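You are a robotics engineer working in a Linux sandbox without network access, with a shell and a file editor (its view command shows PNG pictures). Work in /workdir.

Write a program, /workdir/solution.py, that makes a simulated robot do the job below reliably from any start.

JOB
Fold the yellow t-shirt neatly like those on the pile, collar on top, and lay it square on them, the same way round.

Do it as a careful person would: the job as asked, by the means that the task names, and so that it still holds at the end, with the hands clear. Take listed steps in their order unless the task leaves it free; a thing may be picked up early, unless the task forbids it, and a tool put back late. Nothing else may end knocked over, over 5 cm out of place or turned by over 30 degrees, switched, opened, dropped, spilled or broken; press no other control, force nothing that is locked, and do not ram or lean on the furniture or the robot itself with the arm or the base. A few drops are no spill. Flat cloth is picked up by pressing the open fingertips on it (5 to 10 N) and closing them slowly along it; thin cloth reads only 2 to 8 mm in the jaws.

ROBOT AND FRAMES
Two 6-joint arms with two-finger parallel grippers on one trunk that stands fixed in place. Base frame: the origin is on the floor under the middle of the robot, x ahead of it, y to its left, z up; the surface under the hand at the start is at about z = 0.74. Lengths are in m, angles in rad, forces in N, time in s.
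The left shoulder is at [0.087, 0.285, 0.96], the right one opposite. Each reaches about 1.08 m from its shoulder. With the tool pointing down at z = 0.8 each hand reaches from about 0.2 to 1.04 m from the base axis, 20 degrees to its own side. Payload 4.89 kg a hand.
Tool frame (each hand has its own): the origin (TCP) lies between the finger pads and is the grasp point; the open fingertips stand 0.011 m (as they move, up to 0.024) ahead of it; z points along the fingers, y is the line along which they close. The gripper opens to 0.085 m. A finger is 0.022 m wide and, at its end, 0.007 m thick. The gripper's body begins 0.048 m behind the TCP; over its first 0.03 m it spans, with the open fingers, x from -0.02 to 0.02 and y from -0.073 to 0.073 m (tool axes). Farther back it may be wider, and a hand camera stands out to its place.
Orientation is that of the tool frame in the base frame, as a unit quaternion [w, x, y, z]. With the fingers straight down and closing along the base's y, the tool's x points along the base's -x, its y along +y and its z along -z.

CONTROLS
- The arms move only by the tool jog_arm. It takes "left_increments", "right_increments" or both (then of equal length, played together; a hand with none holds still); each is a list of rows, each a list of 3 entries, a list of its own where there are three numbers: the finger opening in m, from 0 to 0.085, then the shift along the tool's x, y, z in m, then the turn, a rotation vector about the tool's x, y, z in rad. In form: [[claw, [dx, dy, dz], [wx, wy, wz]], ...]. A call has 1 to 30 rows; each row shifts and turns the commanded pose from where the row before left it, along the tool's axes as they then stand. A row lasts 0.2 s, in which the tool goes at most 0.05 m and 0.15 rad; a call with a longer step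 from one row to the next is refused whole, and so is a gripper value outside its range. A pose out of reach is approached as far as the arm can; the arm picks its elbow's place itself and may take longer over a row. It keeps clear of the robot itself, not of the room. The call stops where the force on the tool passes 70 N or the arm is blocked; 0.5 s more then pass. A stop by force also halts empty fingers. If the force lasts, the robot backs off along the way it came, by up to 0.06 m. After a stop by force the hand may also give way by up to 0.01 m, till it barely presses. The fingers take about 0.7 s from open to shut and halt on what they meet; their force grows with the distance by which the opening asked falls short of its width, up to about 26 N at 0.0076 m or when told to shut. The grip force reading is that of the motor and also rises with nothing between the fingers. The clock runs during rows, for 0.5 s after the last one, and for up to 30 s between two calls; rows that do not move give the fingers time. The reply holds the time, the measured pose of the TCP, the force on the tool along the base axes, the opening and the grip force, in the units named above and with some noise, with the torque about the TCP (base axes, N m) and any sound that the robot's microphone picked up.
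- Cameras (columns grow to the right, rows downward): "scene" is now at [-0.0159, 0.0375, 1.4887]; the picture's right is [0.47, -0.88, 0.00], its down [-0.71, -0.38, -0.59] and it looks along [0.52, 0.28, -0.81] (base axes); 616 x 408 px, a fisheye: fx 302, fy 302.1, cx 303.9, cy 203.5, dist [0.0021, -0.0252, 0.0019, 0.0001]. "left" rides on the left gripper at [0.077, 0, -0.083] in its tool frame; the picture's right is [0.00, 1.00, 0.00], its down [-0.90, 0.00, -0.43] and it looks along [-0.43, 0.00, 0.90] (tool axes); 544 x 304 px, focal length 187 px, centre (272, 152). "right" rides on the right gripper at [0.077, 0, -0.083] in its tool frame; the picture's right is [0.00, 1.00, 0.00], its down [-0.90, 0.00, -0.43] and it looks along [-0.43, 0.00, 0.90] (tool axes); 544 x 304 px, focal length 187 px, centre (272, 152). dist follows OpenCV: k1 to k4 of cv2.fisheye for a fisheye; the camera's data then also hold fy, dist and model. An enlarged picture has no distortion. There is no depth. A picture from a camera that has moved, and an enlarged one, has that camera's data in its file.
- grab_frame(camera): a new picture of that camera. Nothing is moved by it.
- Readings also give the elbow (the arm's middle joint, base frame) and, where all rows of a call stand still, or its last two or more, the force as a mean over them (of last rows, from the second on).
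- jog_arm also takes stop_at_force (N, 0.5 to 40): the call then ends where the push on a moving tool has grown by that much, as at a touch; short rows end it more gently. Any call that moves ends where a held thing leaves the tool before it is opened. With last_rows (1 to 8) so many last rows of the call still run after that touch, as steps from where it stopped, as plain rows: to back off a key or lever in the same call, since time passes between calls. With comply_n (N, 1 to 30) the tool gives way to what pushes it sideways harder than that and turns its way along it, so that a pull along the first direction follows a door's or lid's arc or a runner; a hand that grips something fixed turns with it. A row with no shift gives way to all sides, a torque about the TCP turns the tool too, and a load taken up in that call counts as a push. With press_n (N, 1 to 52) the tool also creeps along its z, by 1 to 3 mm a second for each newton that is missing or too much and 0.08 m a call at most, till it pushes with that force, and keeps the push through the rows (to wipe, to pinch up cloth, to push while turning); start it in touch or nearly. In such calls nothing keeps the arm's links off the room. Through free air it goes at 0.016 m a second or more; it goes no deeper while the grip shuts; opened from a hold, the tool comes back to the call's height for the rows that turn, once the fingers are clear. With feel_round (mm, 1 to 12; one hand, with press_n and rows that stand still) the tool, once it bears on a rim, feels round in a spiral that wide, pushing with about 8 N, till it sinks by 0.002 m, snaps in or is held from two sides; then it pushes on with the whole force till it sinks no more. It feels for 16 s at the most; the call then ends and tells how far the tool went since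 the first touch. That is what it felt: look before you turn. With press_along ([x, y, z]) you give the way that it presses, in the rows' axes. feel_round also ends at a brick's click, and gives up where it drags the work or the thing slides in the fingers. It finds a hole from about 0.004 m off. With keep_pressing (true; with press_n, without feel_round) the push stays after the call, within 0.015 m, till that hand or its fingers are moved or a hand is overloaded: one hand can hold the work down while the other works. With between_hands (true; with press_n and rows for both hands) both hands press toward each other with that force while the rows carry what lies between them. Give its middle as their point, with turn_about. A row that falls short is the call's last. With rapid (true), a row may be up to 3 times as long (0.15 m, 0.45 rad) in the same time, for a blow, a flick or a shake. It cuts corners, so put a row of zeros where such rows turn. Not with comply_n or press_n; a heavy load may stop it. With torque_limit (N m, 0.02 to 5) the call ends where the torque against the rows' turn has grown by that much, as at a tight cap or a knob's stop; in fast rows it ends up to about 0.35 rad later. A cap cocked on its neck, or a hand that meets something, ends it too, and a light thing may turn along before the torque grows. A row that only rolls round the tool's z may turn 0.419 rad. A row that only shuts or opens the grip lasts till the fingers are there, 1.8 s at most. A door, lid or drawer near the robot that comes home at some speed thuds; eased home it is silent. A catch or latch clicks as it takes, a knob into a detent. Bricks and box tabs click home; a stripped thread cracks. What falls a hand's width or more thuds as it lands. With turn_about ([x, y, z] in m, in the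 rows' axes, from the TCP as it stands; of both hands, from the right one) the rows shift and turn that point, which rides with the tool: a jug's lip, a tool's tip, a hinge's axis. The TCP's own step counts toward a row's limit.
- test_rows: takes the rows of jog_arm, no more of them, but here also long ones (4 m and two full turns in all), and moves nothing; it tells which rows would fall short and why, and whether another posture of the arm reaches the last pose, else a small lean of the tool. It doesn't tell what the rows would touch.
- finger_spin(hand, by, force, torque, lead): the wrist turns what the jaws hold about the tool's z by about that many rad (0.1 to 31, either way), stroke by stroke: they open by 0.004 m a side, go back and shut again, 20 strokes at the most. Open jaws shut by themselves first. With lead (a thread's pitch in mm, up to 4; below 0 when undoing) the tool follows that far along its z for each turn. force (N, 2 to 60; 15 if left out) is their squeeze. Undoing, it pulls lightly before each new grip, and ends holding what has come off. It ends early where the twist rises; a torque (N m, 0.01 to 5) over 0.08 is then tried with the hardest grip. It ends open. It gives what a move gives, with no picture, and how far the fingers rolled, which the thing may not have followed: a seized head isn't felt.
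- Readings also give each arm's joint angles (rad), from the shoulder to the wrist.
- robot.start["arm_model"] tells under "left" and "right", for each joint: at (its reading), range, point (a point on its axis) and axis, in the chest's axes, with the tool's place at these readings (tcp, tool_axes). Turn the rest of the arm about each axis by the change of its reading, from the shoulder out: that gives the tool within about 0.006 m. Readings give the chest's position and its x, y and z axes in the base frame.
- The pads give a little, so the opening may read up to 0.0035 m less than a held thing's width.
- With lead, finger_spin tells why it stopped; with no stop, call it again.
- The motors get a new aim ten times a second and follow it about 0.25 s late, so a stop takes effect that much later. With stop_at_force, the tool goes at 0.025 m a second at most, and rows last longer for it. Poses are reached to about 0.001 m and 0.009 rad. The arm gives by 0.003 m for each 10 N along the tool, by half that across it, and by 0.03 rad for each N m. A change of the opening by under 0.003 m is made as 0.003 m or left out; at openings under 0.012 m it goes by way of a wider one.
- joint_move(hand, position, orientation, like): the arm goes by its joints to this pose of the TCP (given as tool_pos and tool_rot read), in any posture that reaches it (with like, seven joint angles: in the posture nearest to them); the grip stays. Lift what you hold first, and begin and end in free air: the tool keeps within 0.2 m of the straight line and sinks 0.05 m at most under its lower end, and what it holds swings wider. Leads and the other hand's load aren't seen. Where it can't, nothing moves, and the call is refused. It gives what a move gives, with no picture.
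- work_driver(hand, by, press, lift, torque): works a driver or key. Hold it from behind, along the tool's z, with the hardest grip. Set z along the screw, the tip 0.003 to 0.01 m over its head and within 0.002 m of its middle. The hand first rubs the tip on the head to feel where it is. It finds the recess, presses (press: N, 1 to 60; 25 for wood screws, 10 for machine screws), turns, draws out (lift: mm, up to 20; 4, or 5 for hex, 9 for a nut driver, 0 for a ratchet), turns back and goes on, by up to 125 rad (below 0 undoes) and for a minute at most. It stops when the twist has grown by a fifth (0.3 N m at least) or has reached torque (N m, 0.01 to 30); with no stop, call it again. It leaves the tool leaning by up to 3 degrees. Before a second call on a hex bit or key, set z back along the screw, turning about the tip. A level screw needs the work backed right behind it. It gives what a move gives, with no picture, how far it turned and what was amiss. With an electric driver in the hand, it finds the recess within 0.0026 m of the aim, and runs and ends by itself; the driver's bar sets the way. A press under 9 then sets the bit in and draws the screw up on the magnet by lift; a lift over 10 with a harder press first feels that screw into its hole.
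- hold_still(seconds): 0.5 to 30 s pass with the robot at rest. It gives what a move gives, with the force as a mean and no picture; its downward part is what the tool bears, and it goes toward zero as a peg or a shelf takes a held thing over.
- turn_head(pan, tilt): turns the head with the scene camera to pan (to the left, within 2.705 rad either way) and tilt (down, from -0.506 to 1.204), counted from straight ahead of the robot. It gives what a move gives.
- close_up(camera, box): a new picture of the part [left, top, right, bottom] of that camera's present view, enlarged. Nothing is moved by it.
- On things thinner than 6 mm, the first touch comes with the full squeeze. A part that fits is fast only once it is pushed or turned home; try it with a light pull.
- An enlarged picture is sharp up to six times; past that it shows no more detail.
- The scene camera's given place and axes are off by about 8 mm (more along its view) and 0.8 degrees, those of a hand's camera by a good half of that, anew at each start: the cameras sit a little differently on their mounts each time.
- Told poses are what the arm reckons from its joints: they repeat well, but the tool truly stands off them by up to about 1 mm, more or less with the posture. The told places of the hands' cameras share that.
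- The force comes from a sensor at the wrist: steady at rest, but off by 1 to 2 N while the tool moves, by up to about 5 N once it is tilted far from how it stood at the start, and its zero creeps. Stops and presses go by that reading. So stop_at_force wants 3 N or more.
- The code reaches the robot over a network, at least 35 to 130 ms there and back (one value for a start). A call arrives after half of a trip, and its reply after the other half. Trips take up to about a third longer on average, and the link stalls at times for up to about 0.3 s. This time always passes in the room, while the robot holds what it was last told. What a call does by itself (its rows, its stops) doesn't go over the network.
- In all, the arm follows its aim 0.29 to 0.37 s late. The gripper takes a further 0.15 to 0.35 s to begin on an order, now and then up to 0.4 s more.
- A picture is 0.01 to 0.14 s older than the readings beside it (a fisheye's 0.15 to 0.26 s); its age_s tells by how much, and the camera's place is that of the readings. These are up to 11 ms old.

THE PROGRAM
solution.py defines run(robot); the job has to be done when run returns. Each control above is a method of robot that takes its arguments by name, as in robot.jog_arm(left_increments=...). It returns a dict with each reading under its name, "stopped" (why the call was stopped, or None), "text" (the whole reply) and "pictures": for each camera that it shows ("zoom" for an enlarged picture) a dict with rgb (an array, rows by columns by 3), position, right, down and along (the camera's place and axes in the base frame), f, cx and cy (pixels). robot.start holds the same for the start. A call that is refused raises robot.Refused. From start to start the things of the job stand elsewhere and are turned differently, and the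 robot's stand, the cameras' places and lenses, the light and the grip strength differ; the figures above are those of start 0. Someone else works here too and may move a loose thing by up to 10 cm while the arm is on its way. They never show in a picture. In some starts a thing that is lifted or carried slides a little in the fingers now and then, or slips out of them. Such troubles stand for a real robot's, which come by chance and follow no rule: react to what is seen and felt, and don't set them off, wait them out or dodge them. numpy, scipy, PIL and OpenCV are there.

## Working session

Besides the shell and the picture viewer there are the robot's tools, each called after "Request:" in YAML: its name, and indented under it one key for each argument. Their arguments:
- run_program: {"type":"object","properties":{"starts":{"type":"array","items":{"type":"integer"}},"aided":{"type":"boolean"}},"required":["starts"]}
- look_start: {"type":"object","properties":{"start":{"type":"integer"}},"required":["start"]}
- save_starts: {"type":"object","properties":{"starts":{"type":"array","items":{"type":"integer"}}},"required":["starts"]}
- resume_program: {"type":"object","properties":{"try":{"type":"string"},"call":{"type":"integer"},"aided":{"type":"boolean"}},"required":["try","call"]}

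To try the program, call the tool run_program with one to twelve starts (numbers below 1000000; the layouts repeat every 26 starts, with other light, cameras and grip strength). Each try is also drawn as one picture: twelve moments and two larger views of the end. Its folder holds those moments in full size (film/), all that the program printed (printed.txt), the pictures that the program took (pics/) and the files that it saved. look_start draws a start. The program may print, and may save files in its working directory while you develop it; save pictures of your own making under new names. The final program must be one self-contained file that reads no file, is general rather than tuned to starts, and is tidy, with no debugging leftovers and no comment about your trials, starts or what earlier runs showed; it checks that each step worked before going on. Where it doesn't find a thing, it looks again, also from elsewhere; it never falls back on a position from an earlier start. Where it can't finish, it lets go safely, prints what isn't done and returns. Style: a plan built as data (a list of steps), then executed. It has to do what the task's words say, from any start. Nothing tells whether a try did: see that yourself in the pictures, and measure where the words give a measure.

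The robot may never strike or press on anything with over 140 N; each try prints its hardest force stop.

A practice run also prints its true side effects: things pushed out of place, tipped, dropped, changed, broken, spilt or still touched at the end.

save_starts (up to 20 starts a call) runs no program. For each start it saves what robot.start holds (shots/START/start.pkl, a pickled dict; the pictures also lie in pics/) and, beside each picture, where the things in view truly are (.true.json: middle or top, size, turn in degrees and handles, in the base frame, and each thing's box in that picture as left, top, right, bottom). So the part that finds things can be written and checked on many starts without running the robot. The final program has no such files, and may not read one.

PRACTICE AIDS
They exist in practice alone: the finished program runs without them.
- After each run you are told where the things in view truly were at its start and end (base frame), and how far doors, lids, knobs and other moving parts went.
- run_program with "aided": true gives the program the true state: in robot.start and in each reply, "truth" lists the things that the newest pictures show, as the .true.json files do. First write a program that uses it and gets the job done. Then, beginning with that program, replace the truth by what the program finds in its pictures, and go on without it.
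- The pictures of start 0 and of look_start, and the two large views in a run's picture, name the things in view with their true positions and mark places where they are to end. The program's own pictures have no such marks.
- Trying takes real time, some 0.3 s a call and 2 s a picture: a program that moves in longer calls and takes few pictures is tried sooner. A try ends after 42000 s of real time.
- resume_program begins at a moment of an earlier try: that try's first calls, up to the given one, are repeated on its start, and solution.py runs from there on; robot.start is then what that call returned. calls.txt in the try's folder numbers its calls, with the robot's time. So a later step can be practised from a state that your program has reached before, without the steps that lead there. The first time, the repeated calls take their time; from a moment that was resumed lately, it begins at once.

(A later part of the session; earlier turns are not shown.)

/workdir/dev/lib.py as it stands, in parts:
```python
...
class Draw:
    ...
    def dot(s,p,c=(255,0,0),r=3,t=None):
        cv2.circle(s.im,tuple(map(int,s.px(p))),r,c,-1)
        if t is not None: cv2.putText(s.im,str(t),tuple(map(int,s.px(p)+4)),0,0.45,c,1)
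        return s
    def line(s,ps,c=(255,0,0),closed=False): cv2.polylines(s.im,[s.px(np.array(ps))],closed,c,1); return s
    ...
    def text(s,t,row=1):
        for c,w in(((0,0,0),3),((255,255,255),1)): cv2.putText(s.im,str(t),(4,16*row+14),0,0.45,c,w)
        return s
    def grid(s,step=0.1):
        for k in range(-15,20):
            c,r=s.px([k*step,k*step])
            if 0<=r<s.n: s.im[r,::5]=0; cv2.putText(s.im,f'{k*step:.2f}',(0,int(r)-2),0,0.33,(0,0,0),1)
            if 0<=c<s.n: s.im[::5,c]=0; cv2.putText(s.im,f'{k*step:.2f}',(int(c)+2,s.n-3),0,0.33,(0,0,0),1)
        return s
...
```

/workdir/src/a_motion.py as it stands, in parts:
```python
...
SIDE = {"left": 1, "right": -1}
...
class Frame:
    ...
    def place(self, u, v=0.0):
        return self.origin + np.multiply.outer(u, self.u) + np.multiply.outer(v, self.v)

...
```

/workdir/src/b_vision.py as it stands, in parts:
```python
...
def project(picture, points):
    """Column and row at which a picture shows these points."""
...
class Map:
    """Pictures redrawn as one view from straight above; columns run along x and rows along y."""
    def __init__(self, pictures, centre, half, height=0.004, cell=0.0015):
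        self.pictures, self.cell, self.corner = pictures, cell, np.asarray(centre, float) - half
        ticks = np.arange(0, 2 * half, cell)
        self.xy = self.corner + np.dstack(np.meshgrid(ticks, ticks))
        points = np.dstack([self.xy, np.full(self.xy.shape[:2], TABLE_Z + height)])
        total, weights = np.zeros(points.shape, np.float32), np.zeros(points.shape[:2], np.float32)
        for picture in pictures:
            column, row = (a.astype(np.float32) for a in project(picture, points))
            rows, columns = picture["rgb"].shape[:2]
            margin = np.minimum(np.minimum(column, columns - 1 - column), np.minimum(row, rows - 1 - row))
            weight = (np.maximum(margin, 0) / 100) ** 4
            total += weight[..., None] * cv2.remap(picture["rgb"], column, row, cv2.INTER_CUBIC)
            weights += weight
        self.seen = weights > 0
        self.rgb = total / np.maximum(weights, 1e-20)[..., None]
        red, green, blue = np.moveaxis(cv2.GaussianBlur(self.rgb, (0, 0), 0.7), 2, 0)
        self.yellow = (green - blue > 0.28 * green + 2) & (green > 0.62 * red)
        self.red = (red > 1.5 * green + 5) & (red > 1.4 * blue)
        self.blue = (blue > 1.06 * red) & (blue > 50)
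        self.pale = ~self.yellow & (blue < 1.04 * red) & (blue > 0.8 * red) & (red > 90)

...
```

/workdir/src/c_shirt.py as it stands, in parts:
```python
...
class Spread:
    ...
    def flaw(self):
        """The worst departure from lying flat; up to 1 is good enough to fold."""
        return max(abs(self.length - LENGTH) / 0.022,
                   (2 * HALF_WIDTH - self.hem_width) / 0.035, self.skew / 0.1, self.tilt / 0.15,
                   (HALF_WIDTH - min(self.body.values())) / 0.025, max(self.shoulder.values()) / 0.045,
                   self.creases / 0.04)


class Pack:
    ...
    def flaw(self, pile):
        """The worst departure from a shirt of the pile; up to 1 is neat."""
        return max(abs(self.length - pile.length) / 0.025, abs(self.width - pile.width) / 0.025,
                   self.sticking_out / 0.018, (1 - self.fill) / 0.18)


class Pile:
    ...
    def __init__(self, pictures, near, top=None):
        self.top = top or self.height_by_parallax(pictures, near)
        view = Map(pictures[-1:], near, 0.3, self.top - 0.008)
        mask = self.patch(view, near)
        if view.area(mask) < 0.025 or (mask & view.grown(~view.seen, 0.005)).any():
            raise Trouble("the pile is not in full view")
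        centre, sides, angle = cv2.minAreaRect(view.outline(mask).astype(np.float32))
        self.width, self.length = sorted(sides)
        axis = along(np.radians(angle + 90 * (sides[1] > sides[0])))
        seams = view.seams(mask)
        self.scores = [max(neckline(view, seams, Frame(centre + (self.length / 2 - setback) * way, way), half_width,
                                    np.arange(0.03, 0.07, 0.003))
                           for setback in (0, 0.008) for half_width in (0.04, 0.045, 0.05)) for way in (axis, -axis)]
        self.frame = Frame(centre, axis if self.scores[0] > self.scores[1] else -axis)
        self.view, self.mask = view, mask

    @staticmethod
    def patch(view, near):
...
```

```bash
cd /workdir && cat src/e_job.py
```

```text
# ---------------------------------------------------------------- the job

class Job:
    """The steps of the job, and what they have found out."""

    def __init__(self, robot):
        self.robot, self.arms = robot, Arms(robot)
        self.room = self.work = self.pile = self.shirt = None
        self.frame = None  # of the shirt as it is being folded: from its near end toward its collar
        self.length = LENGTH
        self.doubted = False

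    # looking

    def survey(self):
        """Find the table, the shirt and the pile with the head's camera."""
        self.arms.travel({hand: pose([0.62, 0.3 * side], 0.56, 0, (1.0, 0), 0.085) for hand, side in SIDE.items()})
        pictures = []
        for pan in (0.0, -0.7, 0.7):
            self.robot.turn_head(pan=pan, tilt=0.85)
            self.robot.hold_still(seconds=0.5)
            pictures.append(self.robot.grab_frame(camera="scene")["pictures"]["scene"])
            room = Room(pictures)
            if room.pile is None and self.pile:
                room.pile = self.pile.frame.origin
            if room.shirt is not None and room.pile is not None:
                self.room, self.work = room, room.work_place()
                return
        raise Trouble("the shirt or the pile is not to be seen on the table")

    def picture_of(self, spot, height=0.0):
        hand = "left" if spot[1] > 0 else "right"
        self.arms.travel({hand: view_pose(hand, np.asarray(spot), height)})
        return self.robot.close_up(camera=hand, box=[122, 0, 422, 168])["pictures"]["zoom"]

    def floor_at(self, place):
        """The height of what lies under the shirt at this place."""
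        u, v = self.pile.frame.measure(place)
        return self.pile.top if abs(u) < self.pile.length / 2 + 0.02 and abs(v) < self.pile.width / 2 + 0.02 else 0.0

    def see_shirt(self, spots, thickness):
        """Look down at the spots, and beyond them where the shirt goes on."""
        centre = np.mean(spots, 0)
        floor = self.floor_at(centre)
        pictures = [self.picture_of(spot, floor) for spot in spots]
        for _ in range(4):
            view = Map(pictures, centre, 0.48, floor + thickness)
            cloth = view.yellow & self.room.map.at(self.room.table, view.xy)
            mask = largest_patch(cloth)
            if view.area(mask) < 0.006:
                break
            cut = view.xy[mask & view.grown(~view.seen, 0.012)]
            if not len(cut):
                return Shirt(view, mask)
            pictures.append(self.picture_of(cut[len(cut) // 2], floor))
        return None

    def look(self, spots, thickness=0.004):
        """See the shirt where it should be, or else search the table for it."""
        self.shirt = self.see_shirt(spots, thickness) if spots else None
        if self.shirt is None:
            self.survey()
            self.shirt = self.see_shirt([self.room.shirt], thickness)
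        if self.shirt is None:
            raise Trouble("the shirt is not in full view")
        return self.shirt

    def look_along(self, frame, thickness=0.004):
        return self.look([frame.place(0.09), frame.place(0.34)], thickness)

    def measure_pile(self):
        """Find the pile's place, size, height and collar end from close by."""
        if self.pile:
            try:
                near = self.pile.frame.origin
                self.pile = Pile([self.picture_of(near, self.pile.top)], near, self.pile.top)
            except Trouble:
                self.survey()
                self.pile = None
        if not self.pile:
            near = self.room.pile
            aside = near + 0.16 * unit([0, -near[1]])
            self.pile = Pile([self.picture_of(spot, 0.04) for spot in (aside, near)], near)
        frame = self.pile.frame
        away = frame.v * np.sign(frame.v @ (frame.origin - self.work))
        self.arms.wall = frame.origin + 0.22 * away, away

    # handling

    def check_unmoved(self, hand, place):
        """Make sure that the cloth under a hovering hand still lies as it was seen."""
        picture = self.robot.grab_frame(camera=hand)["pictures"][hand]
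        view = Map([picture], place, 0.04, self.floor_at(place) + 0.004)
        known = view.yellow | view.blue
        changed = np.mean(view.yellow[known] != self.shirt.view.at(self.shirt.mask, view.xy)[known]) if known.any() else 0
        self.doubted = changed > 0.3 and not self.doubted
        if self.doubted:
            raise Missed("the shirt is not where it was seen")

    def choose(self, candidates):
        """The first of the candidates (tracks, hands) that the arms can follow, or else the nearest to that."""
        best, least = None, 0.015
        for tracks, hands in candidates:
            option, fault = self.arms.assign(tracks, hands) if tracks else (None, np.inf)
            if fault < least:
                best, least = option, fault
            if fault < 0.002:
                break
        return best

    def perform(self, option):
        """Follow the tracks (hand: poses), going on from the grip only if every hand has cloth in it."""
        if option is None:
            raise Trouble("the arms cannot do that there")
        arms = self.arms
        hand, poses = next(iter(option.items()))
        shut = next(index for index, p in enumerate(poses) if p[6] == 0)
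        arms.travel({hand: poses[0] for hand, poses in option.items()})
        self.check_unmoved(hand, poses[shut][:2])
        arms.move({hand: poses[1:shut + 1] for hand, poses in option.items()})
        if min(arms.width[hand] for hand in option) < 0.001:
            raise Missed("the fingers closed on nothing")
        arms.move({hand: poses[shut + 1:] for hand, poses in option.items()})

    def let_go(self):
        """Set down whatever is held, open both hands and raise them."""
        arms = self.arms
        for stage in ("lower", "open", "rise"):
            tracks = {}
            for hand, p in arms.at.items():
                q, floor = p.copy(), TABLE_Z + (self.floor_at(p[:2]) if self.pile else 0)
                if stage == "lower" and p[6] == 0 and arms.width[hand] > 0.001:
                    q[2] = min(p[2], floor + 0.09)
                elif stage == "open":
                    q[6] = max(p[6], 0.03)
                elif stage == "rise":
                    q[2] = max(p[2], floor + 0.18)
                if np.any(q != p):
                    tracks[hand] = [q]
            try:
                if tracks:
                    arms.move(tracks)
            except (Trouble, self.robot.Refused) as trouble:
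                print(f"While letting go: {trouble}.")

    # spreading

    def drag_by_flap(self, attempt, let_go_at):
        """Draw the shirt out by one of its flaps, another way at each attempt; tell where it now lies."""
        flaps = self.shirt.flaps()[:4]
        twist, which = DRAGS[attempt % len(DRAGS)]
        if let_go_at is not None:
            flaps.sort(key=lambda flap: np.linalg.norm(flap[0] - let_go_at), reverse=which == "trailing")
        line = Frame(self.work + [0.13, -0.22], [0, 1])
        turns = [wrap(bearing(line.u) - bearing(outward) + twist) for _, outward in flaps]
        self.perform(self.choose((drag_out(tip, outward, self.floor_at(tip), line, turn, height), None)
                                 for (tip, outward), least_turn in zip(flaps, turns) for height in (0.48, 0.43)
                                 for turn in (least_turn, least_turn - 2 * np.pi * np.sign(least_turn))))
        return line

    def lay_by_top(self, collar, runs):
        """Lay the shirt face down, as nearly away from the robot as the arms can; tell where it now lies."""
        middle = self.work + [LENGTH / 2, 0]
        for heading in (0, 0.5, -0.5, 1.0, -1.0, 1.5, -1.5, 1.9, -1.9):
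            target = Frame(middle - LENGTH / 2 * along(heading), along(heading))
            spreads = (0.2, 0.35) if min(runs.values()) < 0.03 else (0, 0.2)
            option = self.choose((lay_out(self.shirt, collar, runs, target, spread), None) for spread in spreads)
            if option:
                self.perform(option)
                return target
        return None

    def in_work_place(self, spread):
        return abs(bearing(spread.frame.u)) < 0.3 and np.linalg.norm(spread.frame.origin - self.work) < 0.08

    def spread_out(self):
        """Draw the shirt out until it lies flat and face down, its collar away from the robot."""
        spots = None if self.shirt else [self.room.shirt]
        drags = neck_lays = wide_lays = 0
        let_go_at = None
        for _ in range(ROUNDS):
            collar = self.look(spots).collar()
            spread = Spread(self.shirt, collar) if collar else None
            runs = None
            if spread and spread.hanging_free:
                sleeves_out = {side: reach > HALF_WIDTH + 0.025 for side, reach in spread.sleeve.items()}
                if (not collar.face_up and self.in_work_place(spread) and spread.flaw() < 1 + 0.1 * wide_lays
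                        and (all(sleeves_out.values()) or wide_lays >= 2)):
                    self.frame, self.length = spread.frame, spread.length
                    return
                runs = {side: 0.15 if out else 0.08 for side, out in sleeves_out.items()}
                wide_lays += 1
            elif collar and neck_lays < 2:
                runs = dict.fromkeys((1, -1), 0.008 + 0.015 * neck_lays)
                neck_lays += 1
            try:
                lies = self.lay_by_top(collar, runs) if runs else None
                if lies:
                    spots, let_go_at = [lies.place(0.09), lies.place(0.34)], None
                else:
                    drags, neck_lays = drags + 1, 0
                    lies = self.drag_by_flap(drags - 1, let_go_at)
                    spots, let_go_at = [lies.place(0.22)], lies.place(0.45)
            except Trouble as trouble:
                print(f"While spreading the shirt: {trouble}.")
                self.let_go()
                spots, let_go_at = None, None
        raise Trouble("the shirt would not lie flat")

    # folding

    def check_flat(self):
        """Look again at the spread shirt."""
        collar = self.look_along(self.frame).collar()
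        spread = Spread(self.shirt, collar) if collar else None
        if not spread or collar.face_up or spread.flaw() > 1.6 or not self.in_work_place(spread):
            raise Trouble("the shirt does not lie flat")
        self.frame, self.length = spread.frame, spread.length

    def fold_in(self, side, stations):
        """Fold one side over the back, holding its edge at these stations along the shirt."""
        frame, half = self.frame, self.pile.width / 2
        edges = self.shirt.extent(frame, side, stations)
        tracks = [fold_over(frame.place(u, side * edge), -side * frame.v, edge - half) for u, edge in zip(stations, edges)]
        self.perform(self.choose([(tracks, None)]))

    def fold_side(self, side):
        self.fold_in(side, [0.03, self.length - 0.095])

    def check_side(self, side):
        """See that the folded side is straight, tuck in what sticks out, and set the frame by it."""
        half = self.pile.width / 2
        stations = np.arange(0.015, self.length - 0.03, 0.01)
        for tucks in range(3):
            shirt, frame = self.look_along(self.frame, 0.007), self.frame
            slope, offset = shirt.side_edge(frame, side, stations)
            if abs(slope) > 0.12 or abs(side * (offset + slope * self.length / 2) - half) > 0.025:
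                raise Trouble("the side is not folded where it should be")
            excess = shirt.extent(frame, side, stations) - side * (offset + slope * stations)
            if excess.min() < -0.022:
                raise Trouble("the folded side is crooked")
            if excess.max() < 0.014:
                if side == 1:
                    self.frame = Frame(frame.place(0, offset - half + 0.003), frame.u + slope * frame.v)
                return
            if tucks < 2:
                self.fold_in(side, [stations[np.argmax(excess)]])
        raise Trouble("something sticks out of the folded side")

    def check_strip(self):
        """Set the frame on the middle line of the strip that both side folds have left."""
        stations = np.arange(0.04, self.length - 0.05, 0.01)
        (slope, left), (other_slope, right) = (self.shirt.side_edge(self.frame, side, stations) for side in (1, -1))
        width = left - right + (slope - other_slope) * self.length / 2
        axis = Frame(self.frame.place(0, (left + right) / 2), self.frame.u + (slope + other_slope) / 2 * self.frame.v)
        across = Frame(axis.origin, axis.v)
        hem = -np.median(self.shirt.extent(across, 1, [-0.06, -0.05, 0.05, 0.06]))
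        self.frame, self.length = Frame(axis.place(hem), axis.u), axis.measure(self.shirt.cells)[0].max() - hem
        if abs(width - self.pile.width) > 0.022 or abs(slope - other_slope) > 0.1 or abs(self.length - LENGTH) > 0.035:
            raise Trouble("the folded sides leave no even strip")

    def fold_hem(self):
        travel = self.length - 0.056
        self.perform(self.choose((fold_hem_up(self.frame, travel, spread), None) for spread in (0.15, 0.25, 0.35)))
        self.frame = Frame(self.frame.place(self.length / 2), self.frame.u)

    def check_pack(self):
        """See that the shirt is now a rectangle of the pile's size, and set the frame on the middle of its fold."""
        pack = Pack(self.look([self.frame.place(self.pile.length / 2)], 0.014), self.frame.u)
        if pack.flaw(self.pile) > 1:
            raise Trouble("the folded shirt is not square and of the pile's size")
        self.frame, self.length = Frame(pack.frame.place(-pack.length / 2), pack.frame.u), pack.length

    # stacking

    def lay_on_pile(self):
        goal = Frame(self.pile.frame.place(-self.length / 2), self.pile.frame.u)
        turn = wrap(bearing(goal.u) - bearing(-self.frame.u))
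        hand = "left" if goal.origin[1] > 0 else "right"
        self.perform(self.choose((turn_onto_pile(hand, self.frame, 0.0, goal, self.pile.top, way), [hand])
                                 for way in (turn, turn - 2 * np.pi * np.sign(turn))))

    def check_stack(self):
        pile = self.pile
        pack = Pack(self.look([pile.frame.origin], 0.016), pile.frame.u)
        print("Offset", pile.frame.measure(pack.frame.origin), pack.frame.u @ pile.frame.v, pack.length, pack.width, pack.flaw(pile))

    def clear_hands(self):
        self.arms.travel({})


ROUNDS, SETBACKS = 14, 4
# For each drag by one flap: the twist given to the hanging shirt, and which end of the last drag is taken.
DRAGS = [(0.3, "leading"), (2.6, "leading"), (0.3, "trailing"), (1.5, "leading"), (0.3, "trailing"), (-1.5, "leading")]

Step = namedtuple("Step", "name action arguments", defaults=[()])
SPREAD = Step("spread the shirt flat and face down", Job.spread_out)
PLAN = [
    Step("find the table, the shirt and the pile", Job.survey),
    Step("measure the pile", Job.measure_pile),
    SPREAD,
    Step("check that it lies flat", Job.check_flat),
    Step("fold the left side in", Job.fold_side, (1,)),
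    Step("check the left fold", Job.check_side, (1,)),
    Step("fold the right side in", Job.fold_side, (-1,)),
    Step("check the right fold", Job.check_side, (-1,)),
    Step("check the strip", Job.check_strip),
    Step("fold the hem up to the collar", Job.fold_hem),
    Step("look at the pile again", Job.measure_pile),
    Step("check the folded shirt", Job.check_pack),
    Step("turn it over onto the pile", Job.lay_on_pile),
    Step("check that it lies square on the pile", Job.check_stack),
    Step("take the hands clear", Job.clear_hands),
]


def run(robot):
    job, index, setbacks = Job(robot), 0, 0
    while index < len(PLAN):
        step = PLAN[index]
        try:
            step.action(job, *step.arguments)
            index += 1
        except (Trouble, robot.Refused) as trouble:
            print(f"Could not {step.name}: {trouble}.")
            job.let_go()
            setbacks += 1
            if setbacks > SETBACKS:
                print("Not done: " + "; ".join(step.name for step in PLAN[index:]) + ".")
                return
            index = index - 1 if isinstance(trouble, Missed) else 0 if job.pile is None else PLAN.index(SPREAD)
    print("Done: the folded shirt lies on the pile.")
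```

```bash
cd /workdir && cat dev/lib.py; echo -------; cat dev/y.py; echo -------; cat dev/vs.py; echo ------; cat dev/dry.py; echo ------; cat solution.py
```

```text
"""offline helpers: src/ plus loading and drawing"""
import sys,glob,json,os
sys.path.insert(0,'/workdir/dev')
for _f in sorted(glob.glob('/workdir/src/[a-y]_*.py')): exec(compile(open(_f).read(),_f,'exec'))
from geo import load
np.set_printoptions(precision=3,suppress=True,linewidth=170)
class Draw:
    def __init__(s,view,size=500,rgb=None):
        s.v=view; s.n=size; a=(view.rgb if rgb is None else rgb).clip(0,255).astype(np.uint8)
        s.k=size/len(a); s.im=np.ascontiguousarray(cv2.resize(a.transpose(1,0,2)[::-1,::-1],(size,size),interpolation=cv2.INTER_CUBIC))
    def px(s,p):
        q=((np.asarray(p)[...,:2]-s.v.corner)/s.v.cell+0.5)*s.k
        return np.round(np.stack([s.n-q[...,1],s.n-q[...,0]],-1)-0.5).astype(np.int32)
    def dot(s,p,c=(255,0,0),r=3,t=None):
        cv2.circle(s.im,tuple(map(int,s.px(p))),r,c,-1)
        if t is not None: cv2.putText(s.im,str(t),tuple(map(int,s.px(p)+4)),0,0.45,c,1)
        return s
    def line(s,ps,c=(255,0,0),closed=False): cv2.polylines(s.im,[s.px(np.array(ps))],closed,c,1); return s
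    def mask(s,m,c=(255,0,0)):
        for k in cv2.findContours(m.astype(np.uint8),cv2.RETR_LIST,cv2.CHAIN_APPROX_NONE)[0]: s.line(s.v.corner+s.v.cell*k[:,0],c,True)
        return s
    def text(s,t,row=1):
        for c,w in(((0,0,0),3),((255,255,255),1)): cv2.putText(s.im,str(t),(4,16*row+14),0,0.45,c,w)
        return s
    def grid(s,step=0.1):
        for k in range(-15,20):
            c,r=s.px([k*step,k*step])
            if 0<=r<s.n: s.im[r,::5]=0; cv2.putText(s.im,f'{k*step:.2f}',(0,int(r)-2),0,0.33,(0,0,0),1)
            if 0<=c<s.n: s.im[::5,c]=0; cv2.putText(s.im,f'{k*step:.2f}',(int(c)+2,s.n-3),0,0.33,(0,0,0),1)
        return s
def sheet(ims,cols,name='/workdir/dev/v.png'):
    ims=[getattr(i,'im',i) for i in ims]; ims+= [np.zeros_like(ims[0])]*(-len(ims)%cols)
    cv2.imwrite(name,np.vstack([np.hstack(ims[i:i+cols]) for i in range(0,len(ims),cols)])[...,::-1])
-------
"""dev helpers on top of src/ (second generation)"""
import time,re
exec(open('/workdir/dev/lib.py').read())
T0=time.time()
def log(*a):
    with open('log.txt','a') as f: print(f'[{time.time()-T0:5.0f}]',*a,file=f)
def START(): return int(re.search(r'start(\d+)',os.getcwd()).group(1))
class Spy:
    def __init__(s,r): s.r=r; s.start=r.start; s.Refused=r.Refused; s.tee=None; s.truth={}; s.n=0; s.see(r.start)
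    def see(s,rep):
        for t in rep.get('truth') or []:
            s.truth[t['name']]=t
            if 'yellow' in t['name']: s.tee=t
    def __getattr__(s,n):
        f=getattr(s.r,n)
        def g(**k):
            rep=f(**k); s.see(rep); s.n+=1
            if n in('jog_arm','hold_still'):
                log(f"#{s.n} t={rep.get('time_s')}",*[f"{h[0]}:{np.array(rep.get(h+'_tool_pos'))} F{rep.get(h+'_wrist_force')} w{rep.get(h+'_grip_width')}" for h in SIDE],rep['stopped'] or '')
            return rep
        return g
NS=[0]
def save(name,im):
    NS[0]+=1; cv2.imwrite(f'v{NS[0]:02d}_{name}.png',np.ascontiguousarray(getattr(im,'im',im)[...,::-1]))
def shot(robot,name,P,half=0.22,cam='scene'):
    p=robot.grab_frame(camera=cam)['pictures'][cam]; u=project(p,np.array(P)); H,W=p['rgb'].shape[:2]
    k=half*p['f']/np.linalg.norm(np.array(P)-p['position'])
    box=[max(0,u[0]-k),max(0,u[1]-k),min(W,u[0]+k),min(H,u[1]+k)]
    if box[2]-box[0]<10 or box[3]-box[1]<10: save(name,p['rgb']); return p
    z=robot.close_up(camera=cam,box=[int(b) for b in box])['pictures']['zoom']; save(name,z['rgb']); return z
def act(arms,tracks,cuts=(),hook=None,hands=None,step=0.045):
    opt,fault=arms.assign(tracks,hands); log('assign',{h:p[0] for h,p in opt.items()},'fault',round(fault,3))
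    arms.travel({h:p[0] for h,p in opt.items()})
    b=[1]+list(cuts)+[len(tracks[0])]
    for i,j in zip(b,b[1:]):
        arms.move({h:list(p[i:j]) for h,p in opt.items()},step)
        if hook and j<len(tracks[0]): hook(j,opt)
    return opt
def guarded(f):
    def run(robot):
        try: f(robot)
        except Exception:
            import traceback; log(traceback.format_exc()); print('EXC',traceback.format_exc().splitlines()[-1])
    return run
def view_pose(hand,spot,distance=0.35):
    outward=unit(spot-arm_base(hand)[:2])
    for lean in np.arange(0,1.2,0.05):
        p=pose(spot-distance*np.sin(lean)*outward,distance*np.cos(lean),0,lean*outward,0.085)
        if Posture(hand,p).stretch<=STRETCH: break
    return p
def look(robot,arms,room,centre,depth,name=None,half=0.32,height=0.004):
    centre=np.array(centre); hand='left' if centre[1]>0 else 'right'
    spots=[centre] if depth<0.15 else [centre+[s*(depth-0.12),0] for s in(-1,1)]
    pics=[]
    for spot in spots:
        arms.travel({hand:view_pose(hand,spot)})
        pics.append(robot.close_up(camera=hand,box=[122,0,422,168])['pictures']['zoom'])
    v=Map(pics,centre,half,height); m=largest_patch(v.yellow&room.map.at(room.table,v.xy)); O=v.outline(m)
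    import pickle; pickle.dump((pics,centre,robot.tee),open(f'look{NS[0]+1:02d}_{name}.pkl','wb'))
    d=Draw(v,640).grid()
    if robot.tee:
        for j,p in enumerate(robot.tee['own_corners']): d.dot(p,r=1,t=j)
        d.dot(robot.tee['neck'],(0,0,255),2)
    return v,m,O,d
-------
import sys,cv2,numpy as np,glob
# vs.py height cols pattern run...   (one or more rows for each run; cols=0: one row per run)
H=int(sys.argv[1]);cols=int(sys.argv[2]);pat=sys.argv[3];rows=[];allims=[]
for r in sys.argv[4:]:
    ims=[]
    for f in sorted(sum([glob.glob(f'{r}/{p}.png') for p in pat.split(',')],[])):
        a=cv2.imread(f);s=H/a.shape[0]
        if a.shape[1]==544 and a.shape[0]==304: a=a[:,90:-90]
        a=cv2.resize(a,(int(a.shape[1]*s),H),interpolation=cv2.INTER_AREA if s<1 else cv2.INTER_CUBIC)
        t=f.replace('runs/','').replace('/pics','').replace('.png','').replace('start','s')
        cv2.putText(a,t,(4,14),0,0.45,(0,0,0),3);cv2.putText(a,t,(4,14),0,0.45,(255,255,255),1);ims.append(a)
    if cols: allims+=ims
    elif ims: rows.append(np.hstack(ims))
if cols: rows=[np.hstack(allims[i:i+cols]) for i in range(0,len(allims),cols)]
W=max(r.shape[1] for r in rows)
g=np.vstack([np.pad(r,((0,0),(0,W-r.shape[1]),(0,0))) for r in rows])
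cv2.imwrite('/workdir/dev/v.png',g);print(g.shape)
------
"""kinematic dry run: pictures are rendered from nothing, so only for syntax"""
import ast,sys; ast.parse(open('/workdir/solution.py').read()); exec(open('/workdir/solution.py').read()); print('ok')
------
exec(open('/workdir/dev/y.py').read())
@guarded
def run(robot):
    robot=Spy(robot); arms=Arms(robot); h='right'; pc=np.array([0.545,-0.665])
    p0=arms.at[h].copy(); log(p0)
    def rel(dx=0,dy=0,dz=0,op=0,lean=0.0): return p0+[dx,dy,dz,0,lean-p0[4],0,op]
    def see(name):
        shot(robot,name,[0.52,-0.665,0.8],0.2)
    def top(name):
        arms.travel({h:view_pose(h,pc)})
        v=Map([robot.close_up(camera=h,box=[172,0,372,168])['pictures']['zoom']],pc,0.2,0.06,0.001)
        save(name,Draw(v,400).grid(0.05)); robot.grab_frame(camera=h); log(name,robot.tee)
    # stand the fingers upright, as for a pile that lies the other way round, then let go
    arms.move({h:[rel(0.0,0,0.0)]}); see('upright')
    arms.move({h:[rel(0,0,0,0.03),rel(-0.02,0,0.002,0.03),rel(-0.05,0,0.004,0.03),rel(-0.05,0,0.1,0.03)]})
    top('released')
    y=jaw_yaw([1,0]); m=pc
    act(arms,[[pose(m,0.14,y,opening=0.085),pose(m,0.075,y,opening=0.085),pose(m,0.053,y,opening=0.085),pose(m+[0,0.015],0.053,y,opening=0.085),pose(m+[0,0.03],0.053,y,opening=0.085),pose(m+[0,0.03],0.14,y,opening=0.085)]],[3,5],hands=(h,))
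    top('pressed')
    y=jaw_yaw([1,0]); m=pc+[0,0.15]
    act(arms,[[pose(m,0.14,y,opening=0.085),pose(m,0.040,y,opening=0.085)]+[pose(m-[0,d],0.04,y,opening=0.085) for d in(0.015,0.025,0.035,0.045,0.055,0.03)]+[pose(m-[0,0.03],0.14,y,opening=0.085)]],hands=(h,))
    top('sidenudge')
    y=0; m=pc-[0.14,0]
    act(arms,[[pose(m,0.14,y,opening=0.085),pose(m,0.046,y,opening=0.085)]+[pose(m+[d,0],0.046,y,opening=0.085) for d in(0.015,0.025,0.035,0.045,0.055,0.04)]+[pose(m+[0.04,0],0.14,y,opening=0.085)]],hands=(h,))
    top('nudged')
```

```bash
cd /workdir && ls runs | tr '\n' ' '; echo; cat dev/t3.py; cat dev/t6.py; cat dev/geo.py; ls runs/013_start0 runs/013_start0/pics | head -60; ls shots; cat shots/3/pics/*scene.true.json | head -c 2500
```

```text
002_start1 004_start3 005_start13 005_start3 005_start6 006_start107 006_start133 006_start29 006_start3 006_start55 006_start81 007_start107 007_start133 007_start29 007_start3 007_start55 007_start81 008_start107 008_start133 008_start159 008_start185 008_start211 008_start237 008_start29 008_start3 008_start55 008_start81 009_start29 010_start29 011_start0 011_start1 011_start12 011_start14 011_start16 011_start19 011_start2 011_start21 011_start4 011_start5 011_start7 011_start8 012_start0 012_start10 012_start12 012_start14 012_start16 012_start19 012_start2 012_start21 012_start4 012_start5 012_start6 012_start8 013_start0 013_start10 013_start12 013_start14 013_start16 013_start19 013_start2 013_start21 013_start4 013_start5 013_start6 013_start8 014_start29 015_start29 016_start29 
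exec(open('/workdir/dev/lib.py').read())
ims=[];im2=[]
for s in (0,2,4,5,6,8,10,12,14,16,19,21):
    r=Room([load(f'runs/012_start{s}/pics/007_scene.png')]); w=r.work_place()
    print(s,r.shirt,r.pile,w)
    d=Draw(r.map,300).mask(r.table).dot(r.shirt).dot(r.pile,(0,255,0)).line(w+np.array([[0,.16],[.3,.23],[.45,.2],[.45,-.2],[.3,-.23],[0,-.16]]),(0,0,255),True).text(s)
    ims.append(d)
    v=Map([load(f'runs/012_start{s}/pics/010_zoom.png')],r.shirt,0.2)
    m=largest_patch(v.yellow & r.map.at(r.table,v.xy)); d=Draw(v,300).line(v.outline(m))
    O=v.outline(m); print('  ccw',np.sum(O[:,0]*np.roll(O[:,1],-1)-O[:,1]*np.roll(O[:,0],-1))>0)
    for i,(t,o) in enumerate(flaps(v,m)): d.dot(t,t=i).line([t,t+0.03*o])
    im2.append(d)
sheet(ims+im2,6)
exec(open('/workdir/dev/lib.py').read())
import pickle
for f in sorted(sum([glob.glob(f'runs/{a}/look*.pkl') for a in sys.argv[1:]],[])):
    if 'heap' in f: continue
    pics,c,t=pickle.load(open(f,'rb'))
    v=Map(pics,c,0.33); m=largest_patch(v.yellow); s=Shirt(v,m); neck=np.array(t['neck'][:2])
    L=sorted([round(Collar(s,*e).likeness,2) for e in s.hollows()])[::-1][:2]
    C=s.collar(); o=f'{f[9:-4]:22} A{s.area:.3f} {L}'
    if C:
        S=Spread(s,C); fr=neckline(v,s.seams,C.frame,0.051,np.arange(0.04,0.075,0.003))
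        o+=f' d{np.linalg.norm(C.frame.place(-0.015)-neck):.3f} up{int(C.face_up)} {fr:.2f}'
        if S.hanging_free: o+=f' L{S.length:.3f} W{S.hem_width:.3f} sk{S.skew:.2f} ti{S.tilt:.2f} b{np.array([*S.body.values()])} sl{np.array([*S.sleeve.values()])} sh{np.array([*S.shoulder.values()])} cr{S.creases:.3f} flaw{S.flaw():.2f}'
    print(o.replace('np.float32','').replace('np.float64',''))
import numpy as np,cv2
def project(cam,P):
    P=np.asarray(P,float)
    d=P-np.asarray(cam['position'])
    x=d@np.asarray(cam['right']);y=d@np.asarray(cam['down']);z=d@np.asarray(cam['along'])
    if cam.get('model')=='fisheye':
        r=np.hypot(x,y)+1e-12;th=np.arctan2(r,z);k=cam['dist']
        td=th*(1+k[0]*th**2+k[1]*th**4+k[2]*th**6+k[3]*th**8)
        u=cam['cx']+cam['f']*td*x/r;v=cam['cy']+cam['fy']*td*y/r
        bad=th>1.3
    else:
        zz=np.maximum(z,1e-6)
        u=cam['cx']+cam['f']*x/zz;v=cam['cy']+cam['f']*y/zz;bad=z<=0.01
    u=np.where(bad,-1e4,u);v=np.where(bad,-1e4,v)
    return np.stack([u,v],-1)
def ortho(cam,x0,x1,y0,y1,res,z=0.74):
    xs=np.arange(x1,x0,-res);ys=np.arange(y1,y0,-res)
    X,Y=np.meshgrid(xs,ys,indexing='ij')
    uv=project(cam,np.stack([X,Y,np.full_like(X,z)],-1)).astype(np.float32)
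    return cv2.remap(cam['rgb'],uv[...,0],uv[...,1],cv2.INTER_CUBIC)
import json
def load(f):
    c=json.load(open(f.replace('.png','.json'))); c['rgb']=cv2.imread(f)[...,::-1].copy(); return c
def grid(im,x1,y1,res,step=0.05):
    im=im.copy();H,W=im.shape[:2]
    for k in range(-40,60):
        v=k*step; r=int(round((x1-v)/res)); c=int(round((y1-v)/res))
        if 0<=r<H: im[r,::4]=0; cv2.putText(im,f'{v:.2f}',(0,r-2),0,0.35,(0,0,0),1)
        if 0<=c<W: im[::4,c]=0; cv2.putText(im,f'{v:.2f}',(c+2,H-3),0,0.35,(0,0,0),1)
    return im
runs/013_start0:
calls.txt
film
film.png
log.txt
look01_before.pkl
look01_heap.pkl
pics
printed.txt
solution.py
v01_look.png

runs/013_start0/pics:
000_left.json
000_left.png
000_right.json
000_right.png
000_scene.json
000_scene.png
003_scene.json
003_scene.png
005_zoom.json
005_zoom.png
013_zoom.json
013_zoom.png
0
1
10
11
12
13
14
15
16
17
18
19
2
20
21
22
23
24
25
3
4
5
6
7
8
9
{"time_s": 0.0, "things": [{"name": "yellow t-shirt", "centre": [0.593, 0.069, 0.774], "corners": [[0.49, 0.083, 0.743], [0.582, -0.025, 0.759], [0.687, 0.06, 0.793], [0.552, 0.175, 0.749]], "top_z": 0.855, "own_corners": [[0.576, 0.036, 0.741], [0.576, 0.096, 0.741], [0.546, 0.158, 0.741], [0.644, 0.026, 0.741]], "lies_open": 0.17, "neck": [0.589, 0.1, 0.803], "box": [264, 182, 328, 244]}]}
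```

```bash
cd /workdir && cat > dev/tail.py <<'EOF'


# ================================================================ development only
import glob, json, os, pickle, re, sys, time, traceback
np.set_printoptions(precision=3, suppress=True, linewidth=200)
exec(open('/workdir/dev/draw.py').read())
T0 = time.time()
def log(*a):
    with open('log.txt', 'a') as f: print(f'[{time.time()-T0:5.0f}]', *a, file=f)
def START(): return int(re.search(r'start(\d+)', os.getcwd()).group(1))
_print = print
def print(*a, **k):
    _print(*a, **k)
    if 'file' not in k: log('PRINT', *a)
class Spy:
    def __init__(s, r): s.r = r; s.start = r.start; s.Refused = r.Refused; s.tee = None; s.truth = {}; s.n = 0; s.see(r.start)
    def see(s, rep):
        for t in rep.get('truth') or []:
            s.truth[t['name']] = t
            if 'yellow' in t['name']: s.tee = t
    def __getattr__(s, n):
        f = getattr(s.r, n)
        def g(**k):
            rep = f(**k); s.see(rep); s.n += 1
            if n in ('jog_arm', 'hold_still'):
                log(f"  #{s.n} t={rep.get('time_s')}", *[f"{h[0]}:{np.array(rep.get(h+'_tool_pos'))} F{rep.get(h+'_wrist_force')} w{rep.get(h+'_grip_width')}" for h in SIDE], rep['stopped'] or '')
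            return rep
        return g
NS = [0]; NOW = ['']
def save(name, im):
    NS[0] += 1; cv2.imwrite(f'v{NS[0]:02d}_{name}.png', np.ascontiguousarray(getattr(im, 'im', im)[..., ::-1]))
def shot(robot, name, P, half=0.22, cam='scene'):
    p = robot.grab_frame(camera=cam)['pictures'][cam]; u = project(p, np.array(P)); H, W = p['rgb'].shape[:2]
    k = half*p['f']/np.linalg.norm(np.array(P)-p['position'])
    box = [max(0, u[0]-k), max(0, u[1]-k), min(W, u[0]+k), min(H, u[1]+k)]
    if box[2]-box[0] < 10 or box[3]-box[1] < 10: save(name, p['rgb']); return p
    z = robot.close_up(camera=cam, box=[int(b) for b in box])['pictures']['zoom']; save(name, z['rgb']); return z
def wrap_method(cls, name, after=None, before=None):
    f = getattr(cls, name)
    def g(self, *a, **k):
        if before: before(self, *a, **k)
        r = f(self, *a, **k)
        if after:
            try: after(self, r, *a, **k)
            except Exception: log(traceback.format_exc())
        return r
    setattr(cls, name, g)
def after_look(job, shirt, *a, **k):
    with open(f'look{NS[0]+1:02d}_{NOW[0]}.pkl', 'wb') as f:
        pickle.dump(dict(pictures=shirt.view.pictures, middle=shirt.middle, args=a, tee=job.robot.tee, frame=job.frame and (job.frame.origin, job.frame.u), length=job.length,
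                         pile=job.pile and (job.pile.frame.origin, job.pile.frame.u, job.pile.length, job.pile.width, job.pile.top), work=job.work, n=job.robot.n), f)
    v = Map(shirt.view.pictures, shirt.middle, 0.32, shirt.view.height); d = Draw(v, 560).grid().text(f'call {job.robot.n}')
    if job.robot.tee:
        for j, p in enumerate(job.robot.tee['own_corners']): d.dot(p, r=1, t=j)
        d.dot(job.robot.tee['neck'], (0, 0, 255), 2)
    save(NOW[0], d); log('LOOK', NS[0], 'call', job.robot.n, 'area', round(shirt.area, 3), job.robot.tee)
def after_pile(job, *a):
    p = job.pile; v = Map(p.pictures[-1:], p.frame.origin, 0.2, p.top - 0.008)
    d = Draw(v, 560).grid().line(p.frame.place(np.array([1, 1, -1, -1])*p.length/2, np.array([1, -1, -1, 1])*p.width/2), (0, 0, 0), True).line([p.frame.origin, p.frame.place(0.04)], (0, 0, 0))
    with open(f'pile{NS[0]+1:02d}.pkl', 'wb') as f: pickle.dump(dict(pictures=p.pictures, near=job.room.pile, work=job.work, shirt=job.room.shirt, truth=job.robot.truth), f)
    save('pile', d); log('PILE', p.frame.origin, p.frame.u, round(p.length, 3), round(p.width, 3), round(p.top, 3), np.array(p.scores), {k: t for k, t in job.robot.truth.items() if 'yellow' not in k})
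def show(x):
    return {k: (np.round(v, 3).item() if np.isscalar(v) else {s: round(float(q), 3) for s, q in v.items()} if isinstance(v, dict) else (v.origin, v.u) if isinstance(v, Frame) else '') for k, v in vars(x).items() if k not in ('shirt', 'ends')}
wrap_method(Job, 'see_shirt', lambda job, r, *a: r and after_look(job, r, *a))
wrap_method(Job, 'perform', before=lambda job, o: log('PERFORM', o and {h: p[1] for h, p in o.items()}))
wrap_method(Spread, '__init__', lambda s, r, *a: log('SPREAD', show(s), 'flaw', round(s.flaw(), 2)))
wrap_method(Pack, '__init__', lambda s, r, *a: log('PACK', show(s)))
wrap_method(Shirt, 'collar', lambda s, r: log('COLLAR', r and show(r)))
def traced(step):
    def action(job, *a):
        NOW[0] = step.action.__name__; log('STEP', step.name, 'call', job.robot.n)
        r = step.action(job, *a)
        if step.action.__name__ == 'measure_pile': after_pile(job)
        return r
    return step._replace(action=action)
_i = PLAN.index(SPREAD); PLAN = [traced(s) for s in PLAN]; SPREAD = PLAN[_i]
_run = run
def main(robot): _run(robot)
def run(robot):
    try: main(Spy(robot))
    except Exception:
        log(traceback.format_exc()); print('EXC', traceback.format_exc().splitlines()[-1])
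EOF
sed -n '/^class Draw/,$p' dev/lib.py > dev/draw.py
cat > build.sh <<'EOF'
#!/bin/bash
# build.sh            -> the clean program
# build.sh dev [x.py] -> with the development tail (and an experiment)
cd /workdir
cat src/[a-e]_*.py > solution.py
if [ "$1" = dev ]; then cat dev/tail.py >> solution.py; [ -n "$2" ] && cat "$2" >> solution.py; fi
python3 -c "exec(open('solution.py').read()); print('built', len(open('solution.py').readlines()))"
EOF
chmod +x build.sh
python3 - <<'EOF'
import re
p='/workdir/src/b_vision.py'; s=open(p).read()
s=s.replace("self.pictures, self.cell, self.corner = pictures, cell, np.asarray(centre, float) - half","self.pictures, self.height, self.cell = pictures, height, cell\n        self.corner = np.asarray(centre, float) - half")
open(p,'w').write(s)
p='/workdir/src/c_shirt.py'; s=open(p).read()
s=s.replace("self.view, self.mask = view, mask\n\n    @staticmethod","self.pictures = pictures\n\n    @staticmethod")
open(p,'w').write(s)
EOF
cat > dev/e1.py <<'EOF'
PLAN[2:] = []
EOF
./build.sh dev dev/e1.py
```

```text
built 1155
```

Request:
run_program:
  starts: [0,1,2,3,7,8,10,12,14,16,19,21]
  aided: true

```text
start 0: the program ran to its end; ended at 11 s after 8 calls; force stops 0; side effects: none; picture: runs/017_start0/film.png
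truly, at the start (base frame, m): yellow t-shirt middle [0.766, 0.18, 0.774], its own corners (two of the hem, then the upper outer ends) [[0.749, 0.148, 0.741], [0.75, 0.207, 0.741], [0.722, 0.27, 0.741], [0.817, 0.136, 0.741]], the middle of its top edge [0.763, 0.211, 0.803], 18% lying open
truly, at the end (base frame, m): yellow t-shirt middle [0.766, 0.18, 0.774], its own corners (two of the hem, then the upper outer ends) [[0.749, 0.148, 0.741], [0.75, 0.207, 0.741], [0.722, 0.27, 0.741], [0.817, 0.136, 0.741]], the middle of its top edge [0.763, 0.211, 0.803], 18% lying open; folded red t-shirt middle [0.695, -0.515, 0.771], turned -89.0 degrees; folded teal t-shirt middle [0.705, -0.511, 0.75], turned -91.0 degrees
Done: the folded shirt lies on the pile.

start 1: the program ran to its end; ended at 10 s after 8 calls; force stops 0; side effects: none; picture: runs/017_start1/film.png
truly, at the start (base frame, m): yellow t-shirt middle [0.523, 0.015, 0.774], its own corners (two of the hem, then the upper outer ends) [[0.492, -0.005, 0.741], [0.521, 0.047, 0.741], [0.525, 0.115, 0.741], [0.547, -0.047, 0.741]], the middle of its top edge [0.534, 0.044, 0.803], 17% lying open
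truly, at the end (base frame, m): yellow t-shirt middle [0.523, 0.015, 0.774], its own corners (two of the hem, then the upper outer ends) [[0.492, -0.005, 0.741], [0.521, 0.047, 0.741], [0.525, 0.115, 0.741], [0.547, -0.047, 0.741]], the middle of its top edge [0.534, 0.044, 0.803], 17% lying open; folded red t-shirt middle [0.445, -0.665, 0.771], turned -89.0 degrees; folded teal t-shirt middle [0.455, -0.66, 0.75], turned -91.0 degrees
Done: the folded shirt lies on the pile.

start 2: the program ran to its end; ended at 10 s after 8 calls; force stops 0; side effects: none; picture: runs/017_start2/film.png
truly, at the start (base frame, m): yellow t-shirt middle [0.696, -0.197, 0.774], its own corners (two of the hem, then the upper outer ends) [[0.702, -0.233, 0.741], [0.667, -0.185, 0.741], [0.606, -0.153, 0.741], [0.763, -0.201, 0.741]], the middle of its top edge [0.675, -0.175, 0.803], 17% lying open
truly, at the end (base frame, m): yellow t-shirt middle [0.696, -0.197, 0.774], its own corners (two of the hem, then the upper outer ends) [[0.702, -0.233, 0.741], [0.667, -0.185, 0.741], [0.606, -0.153, 0.741], [0.763, -0.201, 0.741]], the middle of its top edge [0.675, -0.175, 0.803], 17% lying open; folded red t-shirt middle [1.138, -0.65, 0.771], turned -44.0 degrees; folded teal t-shirt middle [1.142, -0.64, 0.75], turned -46.0 degrees
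Done: the folded shirt lies on the pile.

start 3: the program ran to its end; ended at 9 s after 8 calls; force stops 0; side effects: none; picture: runs/017_start3/film.png
truly, at the start (base frame, m): yellow t-shirt middle [0.593, 0.069, 0.774], its own corners (two of the hem, then the upper outer ends) [[0.576, 0.036, 0.741], [0.576, 0.096, 0.741], [0.546, 0.158, 0.741], [0.644, 0.026, 0.741]], the middle of its top edge [0.589, 0.1, 0.803], 17% lying open
truly, at the end (base frame, m): yellow t-shirt middle [0.593, 0.069, 0.774], its own corners (two of the hem, then the upper outer ends) [[0.576, 0.036, 0.741], [0.576, 0.096, 0.741], [0.546, 0.158, 0.741], [0.644, 0.026, 0.741]], the middle of its top edge [0.589, 0.1, 0.803], 17% lying open; folded red t-shirt middle [0.545, -0.665, 0.771], turned -89.0 degrees; folded teal t-shirt middle [0.555, -0.661, 0.75], turned -91.0 degrees
Done: the folded shirt lies on the pile.

start 7: the program ran to its end; ended at 11 s after 8 calls; force stops 0; side effects: none; picture: runs/017_start7/film.png
truly, at the start (base frame, m): yellow t-shirt middle [0.717, 0.376, 0.774], its own corners (two of the hem, then the upper outer ends) [[0.691, 0.35, 0.741], [0.709, 0.406, 0.741], [0.699, 0.474, 0.741], [0.753, 0.319, 0.741]], the middle of its top edge [0.722, 0.406, 0.803], 18% lying open; folded red t-shirt middle [0.695, -0.315, 0.771], turned -89.0 degrees; folded teal t-shirt middle [0.705, -0.311, 0.75], turned -91.0 degrees
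truly, at the end (base frame, m): yellow t-shirt middle [0.717, 0.376, 0.774], its own corners (two of the hem, then the upper outer ends) [[0.691, 0.35, 0.741], [0.709, 0.406, 0.741], [0.699, 0.474, 0.741], [0.753, 0.319, 0.741]], the middle of its top edge [0.722, 0.406, 0.803], 18% lying open; folded red t-shirt middle [0.695, -0.315, 0.771], turned -89.0 degrees; folded teal t-shirt middle [0.705, -0.311, 0.75], turned -91.0 degrees
Done: the folded shirt lies on the pile.

start 8: the program ran to its end; ended at 9 s after 8 calls; force stops 0; side effects: none; picture: runs/017_start8/film.png
truly, at the start (base frame, m): yellow t-shirt middle [0.665, -0.011, 0.774], its own corners (two of the hem, then the upper outer ends) [[0.657, -0.046, 0.741], [0.643, 0.011, 0.741], [0.599, 0.064, 0.741], [0.726, -0.04, 0.741]], the middle of its top edge [0.654, 0.018, 0.803], 17% lying open
truly, at the end (base frame, m): yellow t-shirt middle [0.665, -0.011, 0.774], its own corners (two of the hem, then the upper outer ends) [[0.657, -0.046, 0.741], [0.643, 0.011, 0.741], [0.599, 0.064, 0.741], [0.726, -0.04, 0.741]], the middle of its top edge [0.654, 0.018, 0.803], 17% lying open; folded red t-shirt middle [1.138, -0.509, 0.771], turned -44.0 degrees; folded teal t-shirt middle [1.142, -0.499, 0.75], turned -46.0 degrees
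Done: the folded shirt lies on the pile.

start 10: the program ran to its end; ended at 10 s after 8 calls; force stops 0; side effects: none; picture: runs/017_start10/film.png
truly, at the start (base frame, m): yellow t-shirt middle [0.705, -0.101, 0.774], its own corners (two of the hem, then the upper outer ends) [[0.711, -0.137, 0.741], [0.675, -0.089, 0.741], [0.615, -0.058, 0.741], [0.772, -0.104, 0.741]], the middle of its top edge [0.684, -0.079, 0.803], 17% lying open
truly, at the end (base frame, m): yellow t-shirt middle [0.705, -0.101, 0.774], its own corners (two of the hem, then the upper outer ends) [[0.711, -0.137, 0.741], [0.675, -0.089, 0.741], [0.615, -0.058, 0.741], [0.772, -0.104, 0.741]], the middle of its top edge [0.684, -0.079, 0.803], 17% lying open; folded red t-shirt middle [1.138, -0.58, 0.771], turned -44.0 degrees; folded teal t-shirt middle [1.142, -0.57, 0.75], turned -46.0 degrees
Done: the folded shirt lies on the pile.

start 12: the program ran to its end; ended at 10 s after 8 calls; force stops 0; side effects: none; picture: runs/017_start12/film.png
truly, at the start (base frame, m): yellow t-shirt middle [0.701, -0.233, 0.774], its own corners (two of the hem, then the upper outer ends) [[0.683, -0.265, 0.741], [0.684, -0.206, 0.741], [0.656, -0.143, 0.741], [0.751, -0.277, 0.741]], the middle of its top edge [0.697, -0.202, 0.803], 18% lying open
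truly, at the end (base frame, m): yellow t-shirt middle [0.701, -0.233, 0.774], its own corners (two of the hem, then the upper outer ends) [[0.683, -0.265, 0.741], [0.684, -0.206, 0.741], [0.656, -0.143, 0.741], [0.751, -0.277, 0.741]], the middle of its top edge [0.697, -0.202, 0.803], 18% lying open; folded red t-shirt middle [0.695, -0.914, 0.771], turned -89.0 degrees; folded teal t-shirt middle [0.705, -0.91, 0.75], turned -91.0 degrees
Done: the folded shirt lies on the pile.

start 14: the program ran to its end; ended at 11 s after 8 calls; force stops 0; side effects: none; picture: runs/017_start14/film.png
truly, at the start (base frame, m): yellow t-shirt middle [0.729, 0.1, 0.774], its own corners (two of the hem, then the upper outer ends) [[0.758, 0.123, 0.741], [0.734, 0.068, 0.741], [0.737, 0.0, 0.741], [0.7, 0.159, 0.741]], the middle of its top edge [0.721, 0.07, 0.803], 17% lying open
truly, at the end (base frame, m): yellow t-shirt middle [0.729, 0.1, 0.774], its own corners (two of the hem, then the upper outer ends) [[0.758, 0.123, 0.741], [0.734, 0.068, 0.741], [0.737, 0.0, 0.741], [0.7, 0.159, 0.741]], the middle of its top edge [0.721, 0.07, 0.803], 17% lying open; folded red t-shirt middle [0.805, 0.715, 0.771], turned 91.0 degrees; folded teal t-shirt middle [0.795, 0.71, 0.75], turned 89.0 degrees
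Done: the folded shirt lies on the pile.

start 16: the program ran to its end; ended at 9 s after 8 calls; force stops 0; side effects: none; picture: runs/017_start16/film.png
truly, at the start (base frame, m): yellow t-shirt middle [0.779, 0.001, 0.774], its own corners (two of the hem, then the upper outer ends) [[0.805, 0.027, 0.741], [0.788, -0.029, 0.741], [0.798, -0.097, 0.741], [0.743, 0.057, 0.741]], the middle of its top edge [0.774, -0.029, 0.803], 17% lying open
truly, at the end (base frame, m): yellow t-shirt middle [0.779, 0.001, 0.774], its own corners (two of the hem, then the upper outer ends) [[0.805, 0.027, 0.741], [0.788, -0.029, 0.741], [0.798, -0.097, 0.741], [0.743, 0.057, 0.741]], the middle of its top edge [0.774, -0.029, 0.803], 17% lying open; folded red t-shirt middle [0.805, 0.615, 0.771], turned 91.0 degrees; folded teal t-shirt middle [0.795, 0.61, 0.75], turned 89.0 degrees
Done: the folded shirt lies on the pile.

start 19: the program ran to its end; ended at 10 s after 8 calls; force stops 0; side effects: none; picture: runs/017_start19/film.png
truly, at the start (base frame, m): yellow t-shirt middle [0.676, -0.003, 0.774], its own corners (two of the hem, then the upper outer ends) [[0.677, -0.04, 0.741], [0.648, 0.012, 0.741], [0.593, 0.052, 0.741], [0.742, -0.016, 0.741]], the middle of its top edge [0.658, 0.022, 0.803], 17% lying open
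truly, at the end (base frame, m): yellow t-shirt middle [0.676, -0.003, 0.774], its own corners (two of the hem, then the upper outer ends) [[0.677, -0.04, 0.741], [0.648, 0.012, 0.741], [0.593, 0.052, 0.741], [0.742, -0.016, 0.741]], the middle of its top edge [0.658, 0.022, 0.803], 17% lying open; folded red t-shirt middle [1.138, -0.438, 0.771], turned -44.0 degrees; folded teal t-shirt middle [1.142, -0.428, 0.75], turned -46.0 degrees
Done: the folded shirt lies on the pile.

start 21: the program ran to its end; ended at 9 s after 8 calls; force stops 0; side effects: none; picture: runs/017_start21/film.png
truly, at the start (base frame, m): yellow t-shirt middle [0.649, 0.107, 0.774], its own corners (two of the hem, then the upper outer ends) [[0.666, 0.139, 0.741], [0.665, 0.08, 0.741], [0.693, 0.017, 0.741], [0.598, 0.151, 0.741]], the middle of its top edge [0.652, 0.076, 0.803], 18% lying open
truly, at the end (base frame, m): yellow t-shirt middle [0.649, 0.107, 0.774], its own corners (two of the hem, then the upper outer ends) [[0.666, 0.139, 0.741], [0.665, 0.08, 0.741], [0.693, 0.017, 0.741], [0.598, 0.151, 0.741]], the middle of its top edge [0.652, 0.076, 0.803], 18% lying open; folded red t-shirt middle [0.705, 0.715, 0.771], turned 91.0 degrees; folded teal t-shirt middle [0.695, 0.71, 0.75], turned 89.0 degrees
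Done: the folded shirt lies on the pile.
```

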